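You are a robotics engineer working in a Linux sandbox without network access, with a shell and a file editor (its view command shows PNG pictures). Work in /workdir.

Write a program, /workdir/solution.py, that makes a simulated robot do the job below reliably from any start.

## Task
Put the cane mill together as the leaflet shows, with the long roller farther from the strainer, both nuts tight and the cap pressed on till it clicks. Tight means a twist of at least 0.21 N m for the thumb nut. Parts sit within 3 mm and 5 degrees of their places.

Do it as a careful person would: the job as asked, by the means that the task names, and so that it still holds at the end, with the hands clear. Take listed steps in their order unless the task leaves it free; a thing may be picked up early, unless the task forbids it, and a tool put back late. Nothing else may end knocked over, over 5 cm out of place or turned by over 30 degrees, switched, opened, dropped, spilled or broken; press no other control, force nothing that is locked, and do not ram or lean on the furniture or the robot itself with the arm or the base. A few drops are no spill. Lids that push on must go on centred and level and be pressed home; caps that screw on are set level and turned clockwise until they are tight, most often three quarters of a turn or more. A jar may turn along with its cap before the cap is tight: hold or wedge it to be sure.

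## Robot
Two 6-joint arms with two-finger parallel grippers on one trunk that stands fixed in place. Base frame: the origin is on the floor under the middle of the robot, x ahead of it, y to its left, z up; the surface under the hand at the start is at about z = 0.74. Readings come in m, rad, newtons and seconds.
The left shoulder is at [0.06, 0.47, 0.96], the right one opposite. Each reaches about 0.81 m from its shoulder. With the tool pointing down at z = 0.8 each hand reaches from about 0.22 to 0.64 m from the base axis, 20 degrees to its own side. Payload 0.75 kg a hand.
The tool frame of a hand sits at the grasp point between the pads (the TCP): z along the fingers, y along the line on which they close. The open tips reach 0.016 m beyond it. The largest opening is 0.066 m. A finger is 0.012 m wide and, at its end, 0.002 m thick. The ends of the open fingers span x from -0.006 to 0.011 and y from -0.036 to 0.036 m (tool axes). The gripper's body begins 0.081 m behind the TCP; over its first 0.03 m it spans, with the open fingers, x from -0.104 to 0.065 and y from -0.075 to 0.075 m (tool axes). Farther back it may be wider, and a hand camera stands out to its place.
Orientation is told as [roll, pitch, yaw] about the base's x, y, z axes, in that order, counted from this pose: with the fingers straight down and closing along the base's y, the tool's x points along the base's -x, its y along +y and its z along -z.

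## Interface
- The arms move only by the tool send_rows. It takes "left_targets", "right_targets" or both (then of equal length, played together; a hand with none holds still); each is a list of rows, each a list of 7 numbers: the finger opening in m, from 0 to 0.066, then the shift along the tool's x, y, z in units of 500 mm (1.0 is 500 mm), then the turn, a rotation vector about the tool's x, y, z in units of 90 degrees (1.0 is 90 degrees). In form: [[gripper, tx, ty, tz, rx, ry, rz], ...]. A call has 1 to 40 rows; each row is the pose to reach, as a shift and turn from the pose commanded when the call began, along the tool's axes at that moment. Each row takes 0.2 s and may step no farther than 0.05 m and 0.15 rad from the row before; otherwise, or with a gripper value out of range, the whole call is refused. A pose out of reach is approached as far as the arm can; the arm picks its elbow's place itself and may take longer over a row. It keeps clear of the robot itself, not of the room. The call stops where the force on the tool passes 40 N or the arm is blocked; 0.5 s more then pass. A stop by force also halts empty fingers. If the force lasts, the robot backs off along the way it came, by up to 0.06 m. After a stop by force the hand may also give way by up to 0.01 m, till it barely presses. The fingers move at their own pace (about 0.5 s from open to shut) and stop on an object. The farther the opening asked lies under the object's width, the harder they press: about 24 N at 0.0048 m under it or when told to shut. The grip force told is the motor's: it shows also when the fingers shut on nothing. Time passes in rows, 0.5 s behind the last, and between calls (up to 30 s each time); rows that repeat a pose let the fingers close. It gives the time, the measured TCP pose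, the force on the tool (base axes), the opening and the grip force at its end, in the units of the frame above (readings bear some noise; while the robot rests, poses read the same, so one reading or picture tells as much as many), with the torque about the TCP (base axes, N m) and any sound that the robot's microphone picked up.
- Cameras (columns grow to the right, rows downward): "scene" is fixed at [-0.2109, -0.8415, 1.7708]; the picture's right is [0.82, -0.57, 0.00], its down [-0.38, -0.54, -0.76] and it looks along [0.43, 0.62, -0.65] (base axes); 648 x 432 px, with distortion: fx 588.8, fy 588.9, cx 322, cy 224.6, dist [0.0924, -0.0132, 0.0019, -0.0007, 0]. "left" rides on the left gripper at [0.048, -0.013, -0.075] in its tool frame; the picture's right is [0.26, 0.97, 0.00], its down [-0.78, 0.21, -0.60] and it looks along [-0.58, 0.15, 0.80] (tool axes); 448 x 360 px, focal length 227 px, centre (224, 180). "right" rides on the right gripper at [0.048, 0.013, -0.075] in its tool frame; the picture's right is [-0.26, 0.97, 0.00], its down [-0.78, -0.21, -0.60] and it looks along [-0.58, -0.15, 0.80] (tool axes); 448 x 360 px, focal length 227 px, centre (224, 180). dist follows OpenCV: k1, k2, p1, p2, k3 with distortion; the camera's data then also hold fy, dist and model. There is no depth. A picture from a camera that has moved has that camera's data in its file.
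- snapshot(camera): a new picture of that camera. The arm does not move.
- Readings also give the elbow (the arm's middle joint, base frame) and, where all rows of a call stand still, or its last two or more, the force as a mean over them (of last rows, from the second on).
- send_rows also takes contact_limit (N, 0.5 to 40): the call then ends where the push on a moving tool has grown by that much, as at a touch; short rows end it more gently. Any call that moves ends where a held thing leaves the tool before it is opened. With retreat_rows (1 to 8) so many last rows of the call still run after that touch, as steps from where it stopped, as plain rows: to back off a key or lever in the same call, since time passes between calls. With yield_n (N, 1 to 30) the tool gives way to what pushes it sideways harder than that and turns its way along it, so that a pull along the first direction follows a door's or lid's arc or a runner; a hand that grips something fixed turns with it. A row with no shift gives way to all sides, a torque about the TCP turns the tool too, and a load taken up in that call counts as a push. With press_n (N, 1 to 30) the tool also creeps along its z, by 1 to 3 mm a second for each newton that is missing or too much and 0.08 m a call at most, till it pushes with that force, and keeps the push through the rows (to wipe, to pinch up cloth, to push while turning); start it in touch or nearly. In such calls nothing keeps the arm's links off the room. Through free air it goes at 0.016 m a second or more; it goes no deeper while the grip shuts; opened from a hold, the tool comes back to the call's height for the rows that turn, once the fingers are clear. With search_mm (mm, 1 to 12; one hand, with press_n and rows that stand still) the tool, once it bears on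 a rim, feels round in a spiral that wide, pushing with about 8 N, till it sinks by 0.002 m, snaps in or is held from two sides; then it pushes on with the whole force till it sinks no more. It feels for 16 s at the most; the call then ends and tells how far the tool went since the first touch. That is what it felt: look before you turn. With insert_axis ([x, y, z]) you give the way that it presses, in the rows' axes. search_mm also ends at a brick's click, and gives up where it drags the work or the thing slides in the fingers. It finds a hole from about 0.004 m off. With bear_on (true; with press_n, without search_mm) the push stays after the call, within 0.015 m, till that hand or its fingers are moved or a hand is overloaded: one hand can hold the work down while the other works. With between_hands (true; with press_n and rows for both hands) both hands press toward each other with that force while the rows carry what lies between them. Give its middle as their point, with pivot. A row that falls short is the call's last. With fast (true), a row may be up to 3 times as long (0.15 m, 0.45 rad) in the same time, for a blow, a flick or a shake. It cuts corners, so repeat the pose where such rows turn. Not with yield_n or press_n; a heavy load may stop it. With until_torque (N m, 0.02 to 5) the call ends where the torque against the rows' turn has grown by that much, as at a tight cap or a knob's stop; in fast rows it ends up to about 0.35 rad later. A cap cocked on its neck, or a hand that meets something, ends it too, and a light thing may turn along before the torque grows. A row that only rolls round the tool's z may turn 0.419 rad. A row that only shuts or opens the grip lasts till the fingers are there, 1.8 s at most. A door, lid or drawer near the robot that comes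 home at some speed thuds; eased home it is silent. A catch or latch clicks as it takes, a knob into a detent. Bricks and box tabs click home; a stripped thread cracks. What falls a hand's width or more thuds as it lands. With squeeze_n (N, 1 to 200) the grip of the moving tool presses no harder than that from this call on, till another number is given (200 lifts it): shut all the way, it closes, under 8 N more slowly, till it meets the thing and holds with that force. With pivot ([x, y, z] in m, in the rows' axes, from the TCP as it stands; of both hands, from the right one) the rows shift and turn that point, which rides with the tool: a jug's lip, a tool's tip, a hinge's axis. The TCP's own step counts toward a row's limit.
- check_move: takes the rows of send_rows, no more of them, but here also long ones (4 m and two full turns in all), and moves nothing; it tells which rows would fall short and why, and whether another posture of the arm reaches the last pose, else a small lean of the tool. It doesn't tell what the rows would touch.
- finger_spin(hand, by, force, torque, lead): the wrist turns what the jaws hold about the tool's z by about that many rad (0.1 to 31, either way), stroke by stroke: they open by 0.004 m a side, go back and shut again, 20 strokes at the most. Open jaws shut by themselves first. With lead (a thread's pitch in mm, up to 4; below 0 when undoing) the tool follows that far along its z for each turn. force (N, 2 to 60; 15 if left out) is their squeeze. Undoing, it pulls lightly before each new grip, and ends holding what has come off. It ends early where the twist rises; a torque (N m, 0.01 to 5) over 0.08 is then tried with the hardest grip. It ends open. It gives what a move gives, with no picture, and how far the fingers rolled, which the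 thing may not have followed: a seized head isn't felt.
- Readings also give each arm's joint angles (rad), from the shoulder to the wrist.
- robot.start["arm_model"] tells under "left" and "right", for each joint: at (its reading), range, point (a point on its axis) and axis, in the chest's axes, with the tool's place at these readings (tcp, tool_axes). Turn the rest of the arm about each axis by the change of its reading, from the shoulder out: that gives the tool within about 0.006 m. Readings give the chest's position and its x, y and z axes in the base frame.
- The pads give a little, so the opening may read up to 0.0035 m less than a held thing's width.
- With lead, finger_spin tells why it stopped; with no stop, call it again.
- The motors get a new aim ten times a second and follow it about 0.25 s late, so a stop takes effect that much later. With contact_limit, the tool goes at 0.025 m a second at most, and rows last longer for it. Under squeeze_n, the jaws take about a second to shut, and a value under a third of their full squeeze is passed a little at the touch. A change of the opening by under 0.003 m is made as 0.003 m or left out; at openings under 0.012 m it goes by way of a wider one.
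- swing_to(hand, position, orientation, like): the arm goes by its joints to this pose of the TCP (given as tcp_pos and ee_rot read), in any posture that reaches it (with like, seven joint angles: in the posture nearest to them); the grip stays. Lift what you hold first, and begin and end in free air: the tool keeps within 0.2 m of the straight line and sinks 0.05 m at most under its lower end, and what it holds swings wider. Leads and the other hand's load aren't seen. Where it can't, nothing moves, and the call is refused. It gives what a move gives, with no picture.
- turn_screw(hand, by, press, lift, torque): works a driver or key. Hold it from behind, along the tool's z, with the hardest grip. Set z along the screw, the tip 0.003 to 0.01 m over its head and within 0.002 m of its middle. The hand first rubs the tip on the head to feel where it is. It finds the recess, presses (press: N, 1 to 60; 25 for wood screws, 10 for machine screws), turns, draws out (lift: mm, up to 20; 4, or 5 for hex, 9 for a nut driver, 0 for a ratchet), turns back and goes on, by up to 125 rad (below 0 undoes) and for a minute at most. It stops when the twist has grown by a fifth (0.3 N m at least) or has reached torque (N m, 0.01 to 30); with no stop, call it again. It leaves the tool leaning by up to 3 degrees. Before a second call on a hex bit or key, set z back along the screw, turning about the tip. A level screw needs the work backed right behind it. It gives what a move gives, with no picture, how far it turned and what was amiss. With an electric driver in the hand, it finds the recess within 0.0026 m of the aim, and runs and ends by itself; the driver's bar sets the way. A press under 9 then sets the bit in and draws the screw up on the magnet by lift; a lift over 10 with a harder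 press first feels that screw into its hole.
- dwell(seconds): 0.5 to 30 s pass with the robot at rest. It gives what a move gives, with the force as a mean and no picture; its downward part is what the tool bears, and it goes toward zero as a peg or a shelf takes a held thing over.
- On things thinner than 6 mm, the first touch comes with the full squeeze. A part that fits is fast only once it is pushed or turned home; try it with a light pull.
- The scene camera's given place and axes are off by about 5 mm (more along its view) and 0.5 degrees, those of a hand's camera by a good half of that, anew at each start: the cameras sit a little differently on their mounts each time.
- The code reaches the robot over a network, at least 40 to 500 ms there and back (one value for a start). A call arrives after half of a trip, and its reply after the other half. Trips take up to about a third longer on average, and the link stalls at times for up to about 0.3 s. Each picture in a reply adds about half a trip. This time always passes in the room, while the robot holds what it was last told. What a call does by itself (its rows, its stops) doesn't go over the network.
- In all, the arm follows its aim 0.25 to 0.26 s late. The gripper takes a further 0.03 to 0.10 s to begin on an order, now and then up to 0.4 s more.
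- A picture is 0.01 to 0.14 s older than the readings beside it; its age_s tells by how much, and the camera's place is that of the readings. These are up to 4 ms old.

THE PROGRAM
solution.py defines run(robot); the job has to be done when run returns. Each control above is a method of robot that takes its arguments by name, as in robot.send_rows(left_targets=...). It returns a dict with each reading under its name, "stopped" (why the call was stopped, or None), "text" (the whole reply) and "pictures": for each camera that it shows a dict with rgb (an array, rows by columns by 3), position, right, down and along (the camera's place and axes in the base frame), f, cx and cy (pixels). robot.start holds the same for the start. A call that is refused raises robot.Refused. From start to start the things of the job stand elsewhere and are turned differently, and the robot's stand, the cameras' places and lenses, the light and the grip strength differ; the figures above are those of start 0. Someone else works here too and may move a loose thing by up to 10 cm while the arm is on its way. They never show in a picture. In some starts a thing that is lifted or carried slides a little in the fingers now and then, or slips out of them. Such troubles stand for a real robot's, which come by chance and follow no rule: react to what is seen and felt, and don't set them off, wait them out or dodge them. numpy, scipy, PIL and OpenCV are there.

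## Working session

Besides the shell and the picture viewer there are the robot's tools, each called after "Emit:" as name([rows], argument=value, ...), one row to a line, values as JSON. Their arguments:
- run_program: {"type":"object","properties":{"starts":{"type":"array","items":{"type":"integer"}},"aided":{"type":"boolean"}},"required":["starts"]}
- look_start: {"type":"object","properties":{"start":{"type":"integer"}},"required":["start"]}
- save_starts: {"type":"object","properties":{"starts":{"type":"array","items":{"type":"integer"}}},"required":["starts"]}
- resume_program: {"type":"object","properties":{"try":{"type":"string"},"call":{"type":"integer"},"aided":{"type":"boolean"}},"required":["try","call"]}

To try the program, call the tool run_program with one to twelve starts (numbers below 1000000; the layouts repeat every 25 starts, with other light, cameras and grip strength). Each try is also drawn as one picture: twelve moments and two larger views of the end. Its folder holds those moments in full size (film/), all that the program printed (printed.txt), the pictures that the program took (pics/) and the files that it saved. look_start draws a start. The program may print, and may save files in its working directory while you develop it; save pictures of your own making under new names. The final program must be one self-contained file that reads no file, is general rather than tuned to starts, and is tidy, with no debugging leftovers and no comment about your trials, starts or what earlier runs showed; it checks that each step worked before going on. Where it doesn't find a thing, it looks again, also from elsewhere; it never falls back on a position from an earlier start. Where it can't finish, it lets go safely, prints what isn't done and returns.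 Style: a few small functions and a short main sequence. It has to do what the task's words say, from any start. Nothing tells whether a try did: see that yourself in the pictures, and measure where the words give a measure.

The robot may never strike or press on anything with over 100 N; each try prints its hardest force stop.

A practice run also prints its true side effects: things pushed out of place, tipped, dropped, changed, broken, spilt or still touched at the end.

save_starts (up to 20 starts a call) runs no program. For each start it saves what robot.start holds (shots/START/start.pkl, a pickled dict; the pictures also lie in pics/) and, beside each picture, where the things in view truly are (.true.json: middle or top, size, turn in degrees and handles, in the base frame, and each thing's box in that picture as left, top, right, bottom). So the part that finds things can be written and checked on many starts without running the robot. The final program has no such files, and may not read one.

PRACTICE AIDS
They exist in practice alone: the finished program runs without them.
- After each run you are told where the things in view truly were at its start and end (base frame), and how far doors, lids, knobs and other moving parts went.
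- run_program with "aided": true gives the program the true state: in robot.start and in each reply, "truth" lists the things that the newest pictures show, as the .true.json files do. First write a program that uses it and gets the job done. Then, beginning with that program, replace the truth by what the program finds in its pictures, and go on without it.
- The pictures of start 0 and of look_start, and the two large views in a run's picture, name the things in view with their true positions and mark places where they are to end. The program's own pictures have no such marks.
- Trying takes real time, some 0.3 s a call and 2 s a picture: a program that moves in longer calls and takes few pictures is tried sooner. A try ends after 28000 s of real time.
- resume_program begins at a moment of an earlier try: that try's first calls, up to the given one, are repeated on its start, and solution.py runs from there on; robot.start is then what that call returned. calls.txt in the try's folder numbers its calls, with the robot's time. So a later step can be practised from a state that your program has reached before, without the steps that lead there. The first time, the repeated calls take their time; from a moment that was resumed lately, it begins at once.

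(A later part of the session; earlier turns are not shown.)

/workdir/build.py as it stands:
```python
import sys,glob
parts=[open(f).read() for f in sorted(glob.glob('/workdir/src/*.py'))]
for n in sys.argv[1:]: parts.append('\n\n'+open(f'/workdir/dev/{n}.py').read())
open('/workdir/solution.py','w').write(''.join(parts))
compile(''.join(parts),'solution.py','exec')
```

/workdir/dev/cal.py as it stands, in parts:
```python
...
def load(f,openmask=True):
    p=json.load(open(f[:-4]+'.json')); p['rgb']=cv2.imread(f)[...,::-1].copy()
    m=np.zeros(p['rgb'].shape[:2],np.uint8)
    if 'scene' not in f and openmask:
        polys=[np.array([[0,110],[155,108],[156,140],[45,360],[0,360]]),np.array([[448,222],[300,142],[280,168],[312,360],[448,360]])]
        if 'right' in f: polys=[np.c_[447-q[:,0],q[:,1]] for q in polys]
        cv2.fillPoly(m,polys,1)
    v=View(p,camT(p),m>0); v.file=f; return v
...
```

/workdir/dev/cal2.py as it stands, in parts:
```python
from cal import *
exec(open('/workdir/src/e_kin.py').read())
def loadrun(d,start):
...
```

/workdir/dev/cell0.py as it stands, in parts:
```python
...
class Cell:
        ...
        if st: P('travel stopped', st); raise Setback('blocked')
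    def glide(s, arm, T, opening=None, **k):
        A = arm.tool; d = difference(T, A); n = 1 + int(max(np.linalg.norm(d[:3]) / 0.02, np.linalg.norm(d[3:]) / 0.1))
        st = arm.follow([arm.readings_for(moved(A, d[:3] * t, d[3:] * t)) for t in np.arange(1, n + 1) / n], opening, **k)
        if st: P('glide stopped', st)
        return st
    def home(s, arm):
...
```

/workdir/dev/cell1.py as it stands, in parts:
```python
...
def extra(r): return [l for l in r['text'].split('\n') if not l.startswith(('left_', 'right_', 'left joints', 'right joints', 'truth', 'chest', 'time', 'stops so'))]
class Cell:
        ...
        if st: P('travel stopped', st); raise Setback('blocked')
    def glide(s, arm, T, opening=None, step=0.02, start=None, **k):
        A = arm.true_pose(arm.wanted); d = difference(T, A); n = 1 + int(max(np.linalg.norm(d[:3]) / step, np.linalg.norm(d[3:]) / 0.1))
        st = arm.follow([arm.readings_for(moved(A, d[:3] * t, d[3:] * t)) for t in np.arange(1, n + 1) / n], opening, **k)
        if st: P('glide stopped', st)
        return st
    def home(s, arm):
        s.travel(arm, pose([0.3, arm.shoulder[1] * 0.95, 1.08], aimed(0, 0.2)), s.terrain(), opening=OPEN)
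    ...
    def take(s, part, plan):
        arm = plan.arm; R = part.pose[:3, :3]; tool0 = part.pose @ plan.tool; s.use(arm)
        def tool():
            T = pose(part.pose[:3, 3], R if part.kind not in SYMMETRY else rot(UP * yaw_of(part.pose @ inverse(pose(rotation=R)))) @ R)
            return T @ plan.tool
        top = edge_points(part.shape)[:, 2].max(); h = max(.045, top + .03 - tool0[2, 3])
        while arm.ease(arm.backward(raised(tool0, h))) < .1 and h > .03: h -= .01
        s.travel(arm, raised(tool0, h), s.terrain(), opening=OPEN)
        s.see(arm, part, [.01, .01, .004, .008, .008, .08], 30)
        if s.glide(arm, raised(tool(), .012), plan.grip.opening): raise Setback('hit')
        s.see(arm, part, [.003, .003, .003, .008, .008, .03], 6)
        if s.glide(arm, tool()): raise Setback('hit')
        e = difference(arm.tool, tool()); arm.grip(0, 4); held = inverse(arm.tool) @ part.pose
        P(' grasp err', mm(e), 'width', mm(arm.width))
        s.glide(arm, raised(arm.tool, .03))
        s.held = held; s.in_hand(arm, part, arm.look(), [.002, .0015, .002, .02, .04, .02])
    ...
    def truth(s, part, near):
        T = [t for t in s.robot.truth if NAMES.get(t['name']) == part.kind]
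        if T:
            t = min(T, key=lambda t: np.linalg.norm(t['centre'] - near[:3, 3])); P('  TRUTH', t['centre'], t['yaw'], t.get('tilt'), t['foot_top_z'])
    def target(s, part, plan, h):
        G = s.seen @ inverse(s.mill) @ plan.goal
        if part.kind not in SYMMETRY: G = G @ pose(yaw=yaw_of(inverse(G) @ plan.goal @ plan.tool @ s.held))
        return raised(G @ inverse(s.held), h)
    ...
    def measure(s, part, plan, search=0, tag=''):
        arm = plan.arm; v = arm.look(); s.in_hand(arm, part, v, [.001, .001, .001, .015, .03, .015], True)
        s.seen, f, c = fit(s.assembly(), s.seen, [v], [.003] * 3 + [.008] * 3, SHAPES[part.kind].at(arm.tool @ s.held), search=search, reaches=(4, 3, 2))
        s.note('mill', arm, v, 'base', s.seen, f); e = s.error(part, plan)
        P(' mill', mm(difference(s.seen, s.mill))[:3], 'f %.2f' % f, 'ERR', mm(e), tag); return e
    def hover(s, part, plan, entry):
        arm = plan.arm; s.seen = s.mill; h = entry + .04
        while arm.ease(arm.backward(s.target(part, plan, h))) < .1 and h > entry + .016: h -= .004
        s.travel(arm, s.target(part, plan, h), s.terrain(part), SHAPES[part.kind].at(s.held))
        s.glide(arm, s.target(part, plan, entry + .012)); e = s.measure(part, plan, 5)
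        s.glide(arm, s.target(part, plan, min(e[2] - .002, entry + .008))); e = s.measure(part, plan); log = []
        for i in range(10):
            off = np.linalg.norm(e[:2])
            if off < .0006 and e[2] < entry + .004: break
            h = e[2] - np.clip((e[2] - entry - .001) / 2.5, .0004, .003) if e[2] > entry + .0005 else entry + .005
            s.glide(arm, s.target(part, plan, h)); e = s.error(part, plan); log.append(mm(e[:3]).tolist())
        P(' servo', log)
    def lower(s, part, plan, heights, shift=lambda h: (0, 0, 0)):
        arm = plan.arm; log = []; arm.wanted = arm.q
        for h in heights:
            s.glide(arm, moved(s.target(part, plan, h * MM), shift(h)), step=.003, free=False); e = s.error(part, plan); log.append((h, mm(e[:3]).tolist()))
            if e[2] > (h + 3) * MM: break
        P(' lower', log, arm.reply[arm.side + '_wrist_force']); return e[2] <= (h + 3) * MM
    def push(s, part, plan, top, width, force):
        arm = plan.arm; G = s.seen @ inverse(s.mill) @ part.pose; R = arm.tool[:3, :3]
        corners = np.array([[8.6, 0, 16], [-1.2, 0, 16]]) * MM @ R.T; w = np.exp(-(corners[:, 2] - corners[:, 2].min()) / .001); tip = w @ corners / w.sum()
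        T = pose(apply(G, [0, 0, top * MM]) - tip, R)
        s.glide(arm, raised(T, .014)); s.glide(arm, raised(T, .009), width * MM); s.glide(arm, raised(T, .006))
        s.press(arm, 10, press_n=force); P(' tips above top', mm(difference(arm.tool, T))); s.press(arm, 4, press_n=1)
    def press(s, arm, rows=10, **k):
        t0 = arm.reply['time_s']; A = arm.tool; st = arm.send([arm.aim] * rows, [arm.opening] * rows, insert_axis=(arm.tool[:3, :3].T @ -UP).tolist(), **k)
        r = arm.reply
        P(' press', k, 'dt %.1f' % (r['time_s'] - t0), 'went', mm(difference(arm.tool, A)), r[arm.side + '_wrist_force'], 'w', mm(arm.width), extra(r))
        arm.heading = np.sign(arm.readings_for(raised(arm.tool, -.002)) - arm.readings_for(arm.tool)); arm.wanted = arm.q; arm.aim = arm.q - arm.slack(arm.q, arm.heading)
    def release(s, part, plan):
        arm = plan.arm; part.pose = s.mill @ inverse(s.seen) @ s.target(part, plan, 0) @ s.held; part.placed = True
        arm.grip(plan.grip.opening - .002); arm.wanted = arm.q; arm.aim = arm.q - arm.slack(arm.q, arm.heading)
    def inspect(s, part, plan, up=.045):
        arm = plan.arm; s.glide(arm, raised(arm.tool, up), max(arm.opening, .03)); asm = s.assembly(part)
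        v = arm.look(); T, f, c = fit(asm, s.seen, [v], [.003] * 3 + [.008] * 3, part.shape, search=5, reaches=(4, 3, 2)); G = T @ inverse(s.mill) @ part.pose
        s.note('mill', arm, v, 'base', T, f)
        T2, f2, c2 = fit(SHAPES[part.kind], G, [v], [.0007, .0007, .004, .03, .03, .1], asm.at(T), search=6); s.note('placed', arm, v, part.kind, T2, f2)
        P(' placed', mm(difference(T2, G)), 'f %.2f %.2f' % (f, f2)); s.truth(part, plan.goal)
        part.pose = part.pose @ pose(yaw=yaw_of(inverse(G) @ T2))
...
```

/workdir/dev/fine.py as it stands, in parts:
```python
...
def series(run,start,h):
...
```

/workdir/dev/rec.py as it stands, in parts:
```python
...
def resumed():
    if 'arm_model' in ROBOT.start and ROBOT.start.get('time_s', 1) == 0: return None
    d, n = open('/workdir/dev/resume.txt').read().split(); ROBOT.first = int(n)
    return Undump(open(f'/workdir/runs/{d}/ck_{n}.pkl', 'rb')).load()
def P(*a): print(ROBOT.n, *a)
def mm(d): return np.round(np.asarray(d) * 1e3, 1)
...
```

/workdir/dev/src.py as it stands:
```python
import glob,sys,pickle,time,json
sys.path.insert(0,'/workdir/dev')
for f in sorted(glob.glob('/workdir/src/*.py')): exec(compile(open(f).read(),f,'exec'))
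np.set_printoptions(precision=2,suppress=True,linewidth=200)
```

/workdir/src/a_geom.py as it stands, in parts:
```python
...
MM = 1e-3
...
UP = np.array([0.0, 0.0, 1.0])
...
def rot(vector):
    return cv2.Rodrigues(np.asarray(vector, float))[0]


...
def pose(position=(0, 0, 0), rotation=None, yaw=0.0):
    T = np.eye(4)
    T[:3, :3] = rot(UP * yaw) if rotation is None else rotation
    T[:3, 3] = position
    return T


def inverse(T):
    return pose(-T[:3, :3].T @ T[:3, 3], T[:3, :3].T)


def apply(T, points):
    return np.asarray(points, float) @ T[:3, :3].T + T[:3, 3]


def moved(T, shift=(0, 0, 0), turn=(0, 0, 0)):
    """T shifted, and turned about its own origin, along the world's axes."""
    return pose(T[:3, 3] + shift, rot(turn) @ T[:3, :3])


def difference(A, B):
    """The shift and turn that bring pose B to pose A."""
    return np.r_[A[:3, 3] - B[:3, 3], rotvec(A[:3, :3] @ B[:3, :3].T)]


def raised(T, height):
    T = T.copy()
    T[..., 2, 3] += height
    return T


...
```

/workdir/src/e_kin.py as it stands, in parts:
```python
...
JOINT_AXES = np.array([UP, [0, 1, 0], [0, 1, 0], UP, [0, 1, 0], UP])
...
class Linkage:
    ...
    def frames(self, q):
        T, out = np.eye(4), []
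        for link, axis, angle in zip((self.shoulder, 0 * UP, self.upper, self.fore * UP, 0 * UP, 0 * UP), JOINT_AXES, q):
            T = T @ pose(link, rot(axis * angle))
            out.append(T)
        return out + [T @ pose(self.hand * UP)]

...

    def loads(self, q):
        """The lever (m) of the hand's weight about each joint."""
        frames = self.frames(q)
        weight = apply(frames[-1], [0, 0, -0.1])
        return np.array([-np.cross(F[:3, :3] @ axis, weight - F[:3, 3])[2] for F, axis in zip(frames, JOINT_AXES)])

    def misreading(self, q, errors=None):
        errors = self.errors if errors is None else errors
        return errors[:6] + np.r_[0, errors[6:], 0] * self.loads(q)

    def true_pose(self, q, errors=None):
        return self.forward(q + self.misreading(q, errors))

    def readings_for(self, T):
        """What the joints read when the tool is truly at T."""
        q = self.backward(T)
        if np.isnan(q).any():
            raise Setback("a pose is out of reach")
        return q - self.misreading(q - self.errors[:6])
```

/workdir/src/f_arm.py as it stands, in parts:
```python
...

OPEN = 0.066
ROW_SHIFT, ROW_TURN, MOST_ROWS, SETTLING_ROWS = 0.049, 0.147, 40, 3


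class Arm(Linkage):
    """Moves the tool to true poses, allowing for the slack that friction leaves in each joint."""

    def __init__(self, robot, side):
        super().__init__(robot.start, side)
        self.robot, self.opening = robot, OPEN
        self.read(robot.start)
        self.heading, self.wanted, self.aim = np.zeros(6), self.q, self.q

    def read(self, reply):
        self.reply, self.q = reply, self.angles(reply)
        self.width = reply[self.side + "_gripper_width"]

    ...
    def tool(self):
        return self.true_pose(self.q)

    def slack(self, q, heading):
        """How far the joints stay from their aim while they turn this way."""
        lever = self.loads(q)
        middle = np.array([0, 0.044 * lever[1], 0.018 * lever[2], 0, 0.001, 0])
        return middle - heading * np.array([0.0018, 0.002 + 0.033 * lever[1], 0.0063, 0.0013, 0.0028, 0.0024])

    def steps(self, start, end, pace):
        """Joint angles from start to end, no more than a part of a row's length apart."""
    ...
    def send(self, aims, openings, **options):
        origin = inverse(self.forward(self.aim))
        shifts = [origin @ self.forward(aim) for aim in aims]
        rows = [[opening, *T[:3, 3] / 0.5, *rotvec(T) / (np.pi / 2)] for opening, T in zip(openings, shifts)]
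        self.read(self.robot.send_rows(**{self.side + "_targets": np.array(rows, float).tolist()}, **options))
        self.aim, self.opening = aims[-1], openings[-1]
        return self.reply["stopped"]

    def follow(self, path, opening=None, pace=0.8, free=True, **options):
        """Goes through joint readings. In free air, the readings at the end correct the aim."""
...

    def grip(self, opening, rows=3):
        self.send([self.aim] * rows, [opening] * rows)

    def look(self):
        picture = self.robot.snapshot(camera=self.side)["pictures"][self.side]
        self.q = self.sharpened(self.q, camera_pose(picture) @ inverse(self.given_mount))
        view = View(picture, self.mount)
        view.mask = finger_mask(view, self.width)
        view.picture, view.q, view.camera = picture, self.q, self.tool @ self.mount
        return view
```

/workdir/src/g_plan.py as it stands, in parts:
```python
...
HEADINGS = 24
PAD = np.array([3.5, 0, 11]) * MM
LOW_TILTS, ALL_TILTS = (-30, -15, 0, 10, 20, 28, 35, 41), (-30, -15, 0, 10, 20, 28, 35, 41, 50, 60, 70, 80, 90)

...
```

View /workdir/v/a.png

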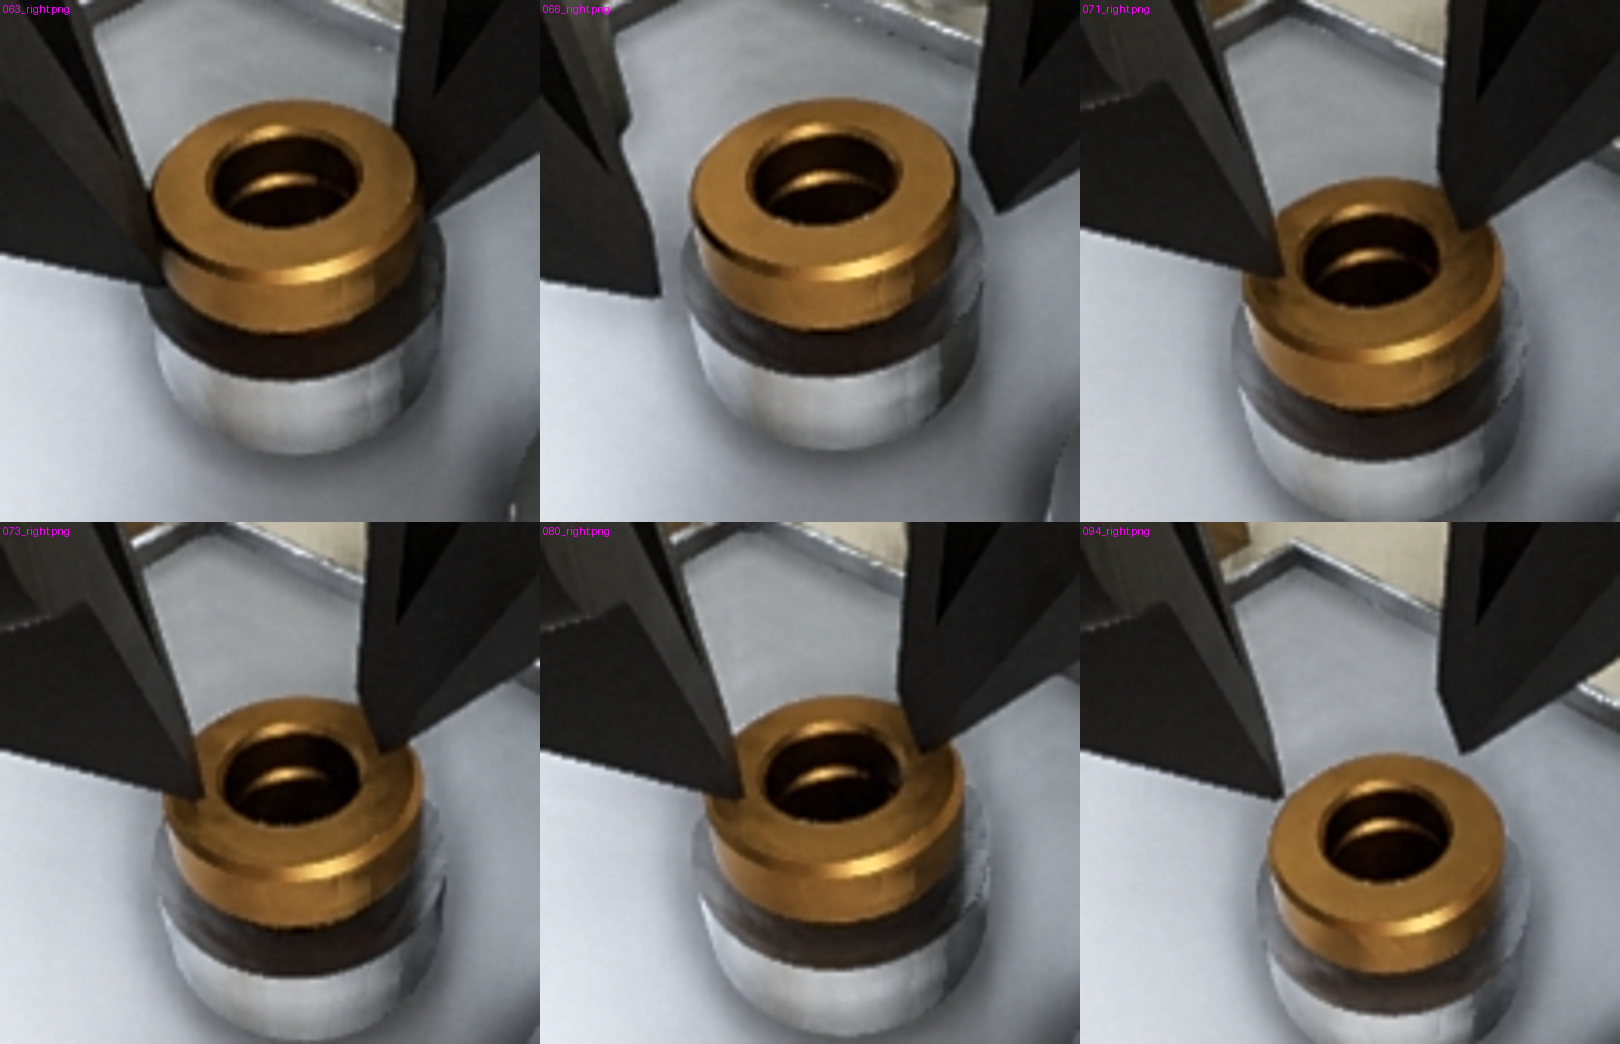

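```bash
cd /workdir; python dev/fine.py 011 0 right 33 54 | cut -c1-150;  python dev/fine.py 011 0 left 113 123 | cut -c1-150; python - <<'E'
import pickle,numpy as np
L=pickle.load(open('/workdir/runs/011_start0/log.pkl','rb'))
for i in (44,46,47): print(i,np.round(np.array(L[i][1]['right_targets'])[:,1:4]*500,1).tolist())
E
```

```text
 33  dc  600.8  871.9   96.3  536.8 -871.5 -999.0 | dq  617.3  856.0   68.7  525.5 -859.1 -999.0 | e   -5.8  -14.7   -8.5   11.1    5.6  -16.1 | creep
 35  dc    5.0   95.2    5.9   84.2  -82.1  -90.5 | dq    8.3   94.7    7.4   82.6  -87.0  -87.8 | e   -2.5  -15.2   -7.1    9.4    0.7  -13.4 | creep
 37  dc   -6.4   30.3    1.6   42.5  -21.5  -47.4 | dq    0.6   26.1    5.0   43.3  -19.6  -37.7 | e    4.5  -19.4   -3.7   10.2    2.6   -3.7 | creep
 38  dc    0.0    0.0    0.0    0.0    0.0    0.0 | dq   -0.2    1.0   -0.5   -3.4    1.8    2.7 | e    4.2  -18.4   -4.2    6.8    4.4   -0.9 | creep
 39  dc    0.4 -111.0  -17.3  -92.6   79.3  107.6 | dq   -3.2  -67.2  -14.4  -93.1   81.2   98.2 | e    0.7   25.4   -1.3    6.3    6.2  -10.3 | creep
 41  dc  133.3  588.7 -999.0 -484.2  545.1  999.0 | dq  134.8  553.7 -999.0 -491.6  540.7  999.0 | e    2.2   -9.7   -1.1   -1.0    1.8    2.8 | creep
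 42  dc   -6.2   38.3   49.5   12.0  -69.7  -20.4 | dq   -7.4   44.1   28.7   13.6  -56.8  -16.4 | e    1.0   -3.8  -21.8    0.5   14.6    6.8 | creep
 44  dc    9.4   53.2 -117.5  -16.2   93.6   15.0 | dq    4.6   55.3 -107.1  -11.8   88.9    5.0 | e   -3.8   -1.7  -11.4    4.9    9.8   -3.2 | creep
 46  dc    2.6   18.2  -32.4   -7.3   23.3    8.7 | dq    4.2   18.5  -32.9  -10.8   24.7    6.5 | e   -2.2   -1.5  -11.9    1.3   11.2   -5.4 | creep
 47  dc   -4.2    0.8   31.1    4.4  -28.5    3.4 | dq   -1.7   -0.9   35.2    6.5  -41.2    6.1 | e    0.2   -3.1   -7.8    3.4   -1.5   -2.8 | creep
 48  dc    0.0    4.4    4.9    0.3   -9.2   -5.5 | dq   -1.1    2.7    1.1    2.7   -6.7   -2.7 | e   -0.9   -4.8  -11.7    5.9    1.1    0.0 | creep
 50  dc    0.0    0.0    0.0    0.0    0.0    0.0 | dq    1.1   -7.1   11.0   -1.8   -2.9    3.9 | e    0.3  -11.9   -0.6    4.1   -1.8    3.9 | creep
 51  dc    0.5    4.4  -87.7   -4.8   76.1   10.3 | dq   -0.5    9.1  -91.4   -6.7   84.3    0.4 | e   -0.7   -7.1   -4.3    2.2    6.4   -6.0 | creep
 52  dc    4.3  -45.9   38.4    7.3  -32.5    4.4 | dq    3.8   -6.9   41.3   -0.3  -39.5    7.5 | e   -1.2   32.0   -1.4   -5.4   -0.6   -3.0 | creep
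 53  dc   -6.5   51.3  -19.2    5.1    8.6   -8.5 | dq   -3.6    9.3  -17.1   11.4   11.7   -4.8 | e    1.8  -10.1    0.7    1.0    2.5    0.7 | creep
 54* dc    0.0    0.0    0.0    0.0    0.0    0.0 | dq   -1.2    4.8   22.0    7.7  -82.6   -5.2 | e    0.6   -5.2   22.7    8.7  -80.1   -4.5 | creep
113  dc -553.3  671.0 -999.0 -147.7  365.6  885.1 | dq -560.3  651.9 -999.0 -154.6  373.1  880.4 | e    0.1   22.7   19.5  -11.8    4.2    2.6 | creep
114  dc    7.2   11.4   72.4   12.6  -77.8  -55.5 | dq    7.7   12.5   60.2    4.9  -78.2  -49.3 | e    0.6   23.8    7.4  -19.6    3.9    8.7 | creep
116  dc   -9.8    3.0   12.4   24.4  -10.6  -19.2 | dq   -5.5   10.0    3.1   20.5   -1.2  -17.1 | e    4.8   30.8   -2.0  -23.5   13.3   10.8 | creep
118  dc   -3.6  -47.5   17.4    8.6  -13.7  -10.5 | dq   -4.2   -3.9   14.1   14.5  -11.0   -7.4 | e    4.2   74.4   -5.2  -17.5   16.1   13.9 | creep
119  dc    4.0   -1.7    4.9   -8.8   -4.9   -3.5 | dq    1.7   -3.6   13.2   -0.2   -8.2   -4.1 | e    1.9   72.5    3.0   -9.0   12.8   13.4 | creep
120  dc   -4.7   46.6  -21.9   -5.4    7.6   -0.4 | dq   -0.2    0.2   -0.3    2.0    0.1   -2.5 | e    6.4   26.1   24.7   -1.6    5.3   11.2 | creep
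121  dc   -1.1    2.8   -6.2   -7.2    1.0    6.0 | dq    1.8    0.4   -9.6  -13.7    4.0    5.6 | e    9.3   23.7   21.3   -8.1    8.4   10.8 | creep
122  dc   -2.8    8.2   21.1   11.7  -17.1  -16.3 | dq   -2.2    3.6    0.7    8.8   -7.5   -8.6 | e    9.8   19.1    0.9  -11.0   18.0   18.5 | creep
44 [[-3.5, 1.5, -3.2], [-4.3, 3.0, -0.5], [-4.3, 3.0, -0.5], [-4.3, 3.0, -0.5], [-4.3, 3.0, -0.5]]
46 [[-0.1, 0.3, 1.7], [-0.1, 0.3, 1.7], [-0.1, 0.3, 1.7], [-0.1, 0.3, 1.7]]
47 [[3.2, -1.5, 3.4], [4.0, -1.5, 6.1], [4.9, -1.5, 8.8], [4.9, -1.5, 8.8], [4.9, -1.5, 8.8], [4.9, -1.5, 8.8]]
```

```bash
cd /workdir/dev; cat > stiff.py <<'E'
from fine import *
np.set_printoptions(precision=2,linewidth=220)
def jac(K,q):
    F=K.frames(q); ax=np.array([f[:3,:3]@a for f,a in zip(F,JOINT_AXES)]); return np.c_[np.cross(ax,F[-1][:3,3]-np.array(F)[:6,:3,3]),ax].T
for s in (0,1):
  for h in('left','right'):
    K,o=series('010',s,h); L=pickle.load(open(f'/workdir/runs/010_start{s}/log.pkl','rb'))
    seg=o[1:56]; E=np.array([b['q']-b['cmd'][-1] for b in seg]); E-=E.mean(0)
    W=np.array([np.r_[L[b['i']][2].get(h+'_mean force',L[b['i']][2][h+'_wrist_force']),L[b['i']][2][h+'_wrist_torque']] for b in seg]); W-=W.mean(0)
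    J=jac(K,seg[20]['q']); a=seg[20]['q'][0]; R=rot(UP*a); W=np.c_[W[:,:3]@R,W[:,3:]@R]; J=np.r_[R.T@J[:3],R.T@J[3:]]
    B=np.linalg.lstsq(E,W,rcond=None)[0]
    print(s,h,'std',W.std(0),'res',(W-E@B).std(0)); print(B.T[:3].round(0).tolist()); 
    if s==0 and h=='left': print(J[:3]); print('pinv',np.linalg.pinv(J[:3].T)); print('inv3',np.linalg.inv(J[:3,:3].T)); print('inv6',np.linalg.inv(J.T)[:3])
K,o=series('007',0,'right'); L=pickle.load(open(f'/workdir/runs/007_start0/log.pkl','rb'))
for b in o:
    if 30<=b['i']<=37:
        R=rot(UP*b['q'][0]); print(b['i'],1e3*(b['q']-b['cmd'][-1]),b['F']@R,np.array(L[b['i']][2]['right_wrist_torque'])@R,b['special'],(R.T@jac(K,b['q'])[:3])[[0,2]][:,[1,2,4]].ravel())
E
python stiff.py
```

```text
0 left std [3.81 0.39 1.9  0.03 0.1  0.02] res [1.55 0.3  0.97 0.03 0.08 0.02]
[[-3.0, 153.0, -498.0, 131.0, -312.0, 18.0], [93.0, 5.0, 18.0, 31.0, 1.0, 7.0], [-39.0, -26.0, -335.0, 108.0, -142.0, 29.0]]
[[-0.01  0.06 -0.21  0.   -0.2  -0.  ]
 [ 0.45 -0.    0.    0.2   0.    0.  ]
 [ 0.   -0.45 -0.31  0.01 -0.01  0.  ]]
pinv [[-0.01  1.51 -2.03  0.03 -2.37 -0.  ]
 [ 1.87  0.03 -0.03  0.83 -0.03  0.  ]
 [-0.01 -1.71 -0.76  0.02  0.29  0.  ]]
inv3 [[ 0.    2.73 -3.88]
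 [ 2.24  0.05 -0.07]
 [ 0.   -1.86 -0.54]]
inv6 [[ 0.    3.54 -5.09 -0.01  1.55  0.06]
 [ 2.32  0.   -0.   -0.17 -0.09  2.33]
 [ 0.   -0.18 -3.08 -0.02  3.26  0.13]]
0 right std [3.67 0.48 1.98 0.04 0.08 0.03] res [0.99 0.39 0.78 0.03 0.05 0.02]
[[-31.0, 163.0, -438.0, -86.0, -344.0, -53.0], [126.0, 4.0, 17.0, 61.0, -5.0, -14.0], [-22.0, -24.0, -334.0, -68.0, -191.0, -46.0]]
1 left std [3.87 0.46 2.12 0.03 0.1  0.02] res [1.3  0.38 0.84 0.03 0.07 0.02]
[[-126.0, 189.0, -515.0, -92.0, -422.0, 56.0], [94.0, 1.0, -25.0, 48.0, -46.0, 15.0], [-88.0, -5.0, -359.0, -59.0, -218.0, 38.0]]
1 right std [3.2  0.39 1.98 0.03 0.11 0.02] res [1.38 0.3  0.85 0.03 0.06 0.02]
[[-212.0, 234.0, -507.0, 97.0, -395.0, 138.0], [54.0, -6.0, -8.0, -6.0, -4.0, 33.0], [-130.0, 43.0, -339.0, 37.0, -187.0, 96.0]]
30 [  2.56  19.19  -3.92  19.76   0.76 -16.33] [ 6.09  1.1  -2.9 ] [-0.04  0.07  0.02] False [-0.16 -0.4  -0.18 -0.48 -0.29 -0.08]
31 [ -1.71 -19.69  -5.59  18.34   5.35 -16.35] [ 1.69 -0.3   1.8 ] [ 0.01  0.15 -0.03] False [-0.19 -0.41 -0.18 -0.48 -0.28 -0.08]
32 [ -6.15 -25.61   5.18  13.9   16.83 -10.32] [-13.45  -4.2   10.2 ] [ 0.21 -0.17  0.11] False [-0.19 -0.41 -0.18 -0.49 -0.27 -0.08]
33 [-11.38 -29.     5.99  16.15  11.25 -20.79] [-11.3  -3.7  11.5] [ 0.26 -0.19  0.22] False [-0.2  -0.41 -0.18 -0.49 -0.27 -0.08]
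34 [-14.48 -31.96   8.42  20.61   7.83 -23.24] [-15.1   -6.17  13.6 ] [ 0.43 -0.35  0.23] False [-0.2  -0.41 -0.18 -0.49 -0.27 -0.08]
35 [-17.2  -39.48  10.39  24.81  11.35 -29.75] [-19.6   -6.81  21.  ] [0.25 0.13 0.12] False [-0.2  -0.42 -0.18 -0.49 -0.27 -0.08]
36 [-21.05 -52.61  11.84  38.38  22.16 -41.77] [-0.98 -1.    0.6 ] [-0.    0.01  0.07] True [-0.2  -0.42 -0.18 -0.49 -0.27 -0.08]
37 [-21.07 -81.06  14.55 -17.21  44.38  11.16] [-3.67 -1.03  4.3 ] [-0.06 -0.11  0.03] True [-0.2  -0.42 -0.18 -0.49 -0.27 -0.08]
```

```bash
cd /workdir
python - <<'E'
s=open('src/e_kin.py').read()
s=s.replace('''    def loads(self, q):''','''    def jacobian(self, q, point=(0, 0, 0)):
        """The shift of a point that rides with the tool, and the tool's turn, for a turn of each joint."""
        frames = np.array(self.frames(q))
        axes = np.einsum("nij,nj->ni", frames[:6, :3, :3], JOINT_AXES)
        return np.c_[np.cross(axes, apply(frames[-1], point) - frames[:6, :3, 3]), axes].T

    def loads(self, q):''')
s=s.replace('''        frames = self.frames(q)
        weight = apply(frames[-1], [0, 0, -0.1])
        return np.array([-np.cross(F[:3, :3] @ axis, weight - F[:3, 3])[2] for F, axis in zip(frames, JOINT_AXES)])
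''','''        return -self.jacobian(q, (0, 0, -0.1))[2]
''')
open('src/e_kin.py','w').write(s)
s=open('src/f_arm.py').read()
s=s.replace('''class Arm(''','''STIFFNESS = np.array([43, 265, 227, 10, 37, 10])


class Arm(''').replace('3\n\n\nSTIFF','3\nSTIFF')
s=s.replace('''    def grip(self''','''    def glide(self, T, opening=None, step=0.02, **options):
        """Goes straight to a true pose."""
        start = self.true_pose(self.wanted)
        gap = difference(T, start)
        count = 1 + int(max(np.linalg.norm(gap[:3]) / step, np.linalg.norm(gap[3:]) / 0.1))
        return self.follow([self.readings_for(moved(start, gap[:3] * t, gap[3:] * t)) for t in np.arange(1, count + 1) / count],
                           opening, **options)

    def with_elbow(self, elbow, T, point):
        """The readings that bring a point of the tool to its place in pose T, with the elbow at this angle."""
        q, others = self.wanted.copy(), [0, 1, 3, 4, 5]
        q[2], weights = elbow, np.array([1, 1, 1, 0.005, 0.005, 0.005])
        for _ in range(3):
            gap = difference(T @ pose(point), self.true_pose(q) @ pose(point))
            J = self.jacobian(q + self.misreading(q), point)
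            q[others] += np.linalg.lstsq(J[:, others] * weights[:, None], gap * weights, rcond=None)[0]
        return q

    def nudge(self, T, point=PAD, opening=None, free=True):
        """A short, exact move of a point of the tool. The tool leans a little rather than let a big joint turn back."""
        exact, still = self.readings_for(T), self.with_elbow(self.wanted[2], T, point)
        bend = exact[2] - self.wanted[2]
        share = 1.0 if bend * self.heading[2] > 0 else 0.0
        if still[1] > max(self.wanted[1], exact[1]):
            share = min(share, 0.6 * (still[1] - self.wanted[1]) / (still[1] - exact[1]))
        q = self.with_elbow(self.wanted[2] + share * bend, T, point)
        if np.linalg.norm(difference(T, self.true_pose(q))[3:]) > 0.03:
            return self.glide(T, opening, 0.004, free=free)
        count = 1 + int(np.linalg.norm(T[:3, 3] - self.true_pose(self.wanted)[:3, 3]) / 0.003)
        return self.follow(np.linspace(self.wanted, q, count + 1)[1:], opening, free=free)

    def lean(self, force, point=PAD):
        """Bears straight down with a point of the tool by straining each joint as that force would, and eases off."""
        strain = self.jacobian(self.q + self.misreading(self.q), point)[2] * -force / STIFFNESS
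        heading = np.where(np.abs(strain) > 0.004, np.sign(strain), self.heading)
        rest = self.q - self.slack(self.q, heading)
        aims = self.steps(self.aim, rest, 1) + list(np.linspace(rest, rest + strain, 3 + int(force / 2.5))[1:])
        aims += aims[-1:] * SETTLING_ROWS
        stopped = self.send(aims, [self.opening] * len(aims))
        pressed, reply = self.tool, self.reply
        self.aim = self.q if stopped else self.aim
        self.heading, rest = heading, self.q - self.slack(self.q, heading)
        aims = list(np.linspace(self.aim, rest, 5)[1:])
        self.send(aims, [self.opening] * len(aims))
        self.wanted = self.q
        return pressed, reply

    def grip(self''')
s=s.replace('OPEN = 0.066\n','OPEN = 0.066\nPAD = np.array([3.5, 0, 11]) * MM\n')
open('src/f_arm.py','w').write(s)
s=open('src/g_plan.py').read().replace('PAD = np.array([3.5, 0, 11]) * MM\n','')
open('src/g_plan.py','w').write(s)
s=open('dev/cell1.py').read()
a=s.index('    def glide('); b=s.index('    def home(')
s=s[:a]+'''    def glide(s, arm, T, opening=None, **k):
        st = arm.glide(T, opening, **k)
        if st: P('glide stopped', st)
        return st
'''+s[b:]
s=s.replace("if s.glide(arm, tool()): raise","if arm.nudge(tool()): raise")
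s=s.replace("s.glide(arm, s.target(part, plan, min(e[2] - .002, entry + .008)))","arm.nudge(s.target(part, plan, min(e[2] - .002, entry + .01)), s.held[:3, 3])")
s=s.replace("s.glide(arm, s.target(part, plan, entry + .012))","s.glide(arm, s.target(part, plan, entry + .015))")
s=s.replace("s.glide(arm, s.target(part, plan, h)); e = s.error","arm.nudge(s.target(part, plan, h), s.held[:3, 3]); e = s.error")
s=s.replace("s.glide(arm, moved(s.target(part, plan, h * MM), shift(h)), step=.003, free=False)","arm.nudge(moved(s.target(part, plan, h * MM), shift(h)), s.held[:3, 3], free=False)")
s=s.replace("(e[2] - entry - .001) / 2.5, .0004, .003) if e[2] > entry + .0005 else entry + .005","(e[2] - entry - .002) / 2.5, .0005, .003) if e[2] > entry + .0005 else entry + .008").replace("e[2] < entry + .004: break","e[2] < entry + .005: break")
a=s.index('    def push('); b=s.index('    def press(')
s=s[:a]+'''    def push(s, part, plan, top, width, forces):
        arm = plan.arm; G = s.seen @ inverse(s.mill) @ part.pose; R = arm.tool[:3, :3]
        corners = np.array([[8.6, 0, 16], [-1.2, 0, 16]]) * MM; z = corners @ R[2]; w = np.exp(-(z - z.min()) / .001); tip = w @ corners / w.sum()
        T = pose(apply(G, [0, 0, top * MM]) - R @ tip, R); err = lambda A: mm(apply(A, tip) - apply(T, tip))
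        s.glide(arm, raised(T, .018)); arm.nudge(raised(T, .011), tip, width * MM); arm.nudge(raised(T, .007), tip); P(' over', err(arm.tool)); arm.nudge(raised(T, .002), tip)
        P(' touch', err(arm.tool)); arm.look(); s.truth(part, plan.goal)
        for f in forces:
            A, r = arm.lean(f, tip); P(' lean', f, err(A), r.get(arm.side + '_mean force'), 'after', err(arm.tool), extra(r)); arm.look(); s.truth(part, plan.goal)
'''+s[b:]
open('dev/cell1.py','w').write(s)
E
cat > dev/x9.py <<'E'
def experiment(robot):
    st = resumed(); c, part, plan = st['c'], st['part'], st['plan']; arm = plan.arm
    ok = c.lower(part, plan, [8, 5]); e = c.measure(part, plan); c.truth(part, plan.goal); c.release(part, plan)
    c.push(part, plan, 19, 22, (5, 10, 16, 24)); c.inspect(part, plan)
E
python build.py rec world cell1 x9; echo "011_start0 46" > dev/resume.txt
```

```text
(no output)
```

Emit:
resume_program(try="011_start0", call=46, aided=true)

```text
start 0: the program ran to its end; ended at 131 s after 22 calls; force stops 0; side effects: none; picture: runs/013_start0/film.png
truly, at the start (base frame, m): bronze bush middle [0.279, 0.368, 0.75], turned 166.0 degrees; bronze bush middle [0.26, 0.181, 0.75], turned 149.0 degrees; bronze bush middle [0.309, 0.099, 0.75], turned -133.0 degrees; bronze bush middle [0.314, -0.17, 0.75], turned 37.0 degrees; juice strainer middle [0.602, 0.102, 0.76], turned 83.0 degrees; feed guide middle [0.264, -0.047, 0.78], turned -53.0 degrees; long roller middle [0.364, 0.448, 0.818], turned 58.0 degrees; mill gear middle [0.473, -0.22, 0.751], turned 153.0 degrees; short roller middle [0.476, 0.466, 0.804], turned -76.0 degrees; mill gear middle [0.312, -0.312, 0.751], turned -151.0 degrees; mill bridge middle [0.447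, 0.295, 0.745], turned -90.0 degrees; mill crank middle [0.483, -0.418, 0.769], turned -38.0 degrees; thumb nut middle [0.35, 0.249, 0.748], turned -100.0 degrees; thumb nut middle [0.598, -0.006, 0.748], turned -81.0 degrees; shaft cap middle [0.482, -0.304, 0.748], turned 124.0 degrees; cane mill base middle [0.452, 0.0, 0.82], turned -90.0 degrees
truly, at the end (base frame, m): bronze bush middle [0.279, 0.368, 0.75], turned 166.0 degrees; bronze bush middle [0.26, 0.181, 0.75], turned 149.0 degrees; bronze bush middle [0.309, 0.099, 0.75], turned -133.0 degrees; bronze bush middle [0.47, 0.026, 0.798], turned 3.0 degrees; juice strainer middle [0.602, 0.102, 0.76], turned 83.0 degrees; feed guide middle [0.264, -0.047, 0.78], turned -53.0 degrees; long roller middle [0.364, 0.448, 0.818], turned 58.0 degrees; mill gear middle [0.473, -0.22, 0.751], turned 153.0 degrees; short roller middle [0.476, 0.466, 0.804], turned -76.0 degrees; mill gear middle [0.312, -0.312, 0.751], turned -151.0 degrees; mill bridge middle [0.447, 0.295, 0.745], turned -90.0 degrees; mill crank middle [0.483, -0.418, 0.769], turned -38.0 degrees; thumb nut middle [0.35, 0.249, 0.748], turned -100.0 degrees; thumb nut middle [0.598, -0.006, 0.748], turned -81.0 degrees; shaft cap middle [0.482, -0.304, 0.748], turned 124.0 degrees; cane mill base middle [0.452, 0.0, 0.82], turned -90.0 degrees
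47  lower [(8, [1.0, 2.3, 12.6])] [-2.0, -1.9, 2.1]
48  mill [0.5 0.5 1.6] f 0.76 ERR [ 1.5  2.2 12.3 12.1  1.8 -1.8] 
48   TRUTH [0.471, 0.029, 0.81] 5.0 2 [0.8, 0.82]
52  over [-0.4  0.3  7.3]
53  touch [0.5 0.3 5.4]
54   TRUTH [0.47, 0.027, 0.801] 3.0 0 [0.792, 0.811]
56  lean 5 [-0.1 -1.4  2.5] [-1.99, -1.22, 9.61] after [-0.1 -1.2  1.6] []
57   TRUTH [0.47, 0.027, 0.798] 3.0 6 [0.787, 0.81]
59  lean 10 [-1.9 -3.4  1.3] [2.8, 4.89, 15.02] after [-1.7 -3.5  1.2] []
60   TRUTH [0.47, 0.026, 0.798] 3.0 5 [0.787, 0.809]
62  lean 16 [-2.3 -4.3  1.2] [8.87, 13.45, 21.05] after [-2.6 -4.8  0.9] []
63   TRUTH [0.47, 0.026, 0.798] 3.0 5 [0.787, 0.809]
65  lean 24 [-4.1 -6.6  0.9] [5.56, 9.5, 26.55] after [-4.  -7.1  0.8] []
66   TRUTH [0.47, 0.026, 0.798] 3.0 4 [0.787, 0.809]
68  placed [ -0.7  -1.1   2.8  66.3 -46.  -21.2] f 0.76 0.76
68   TRUTH [0.47, 0.026, 0.798] 3.0 4 [0.787, 0.809]
calls 68 real s 37 cpu 0
```

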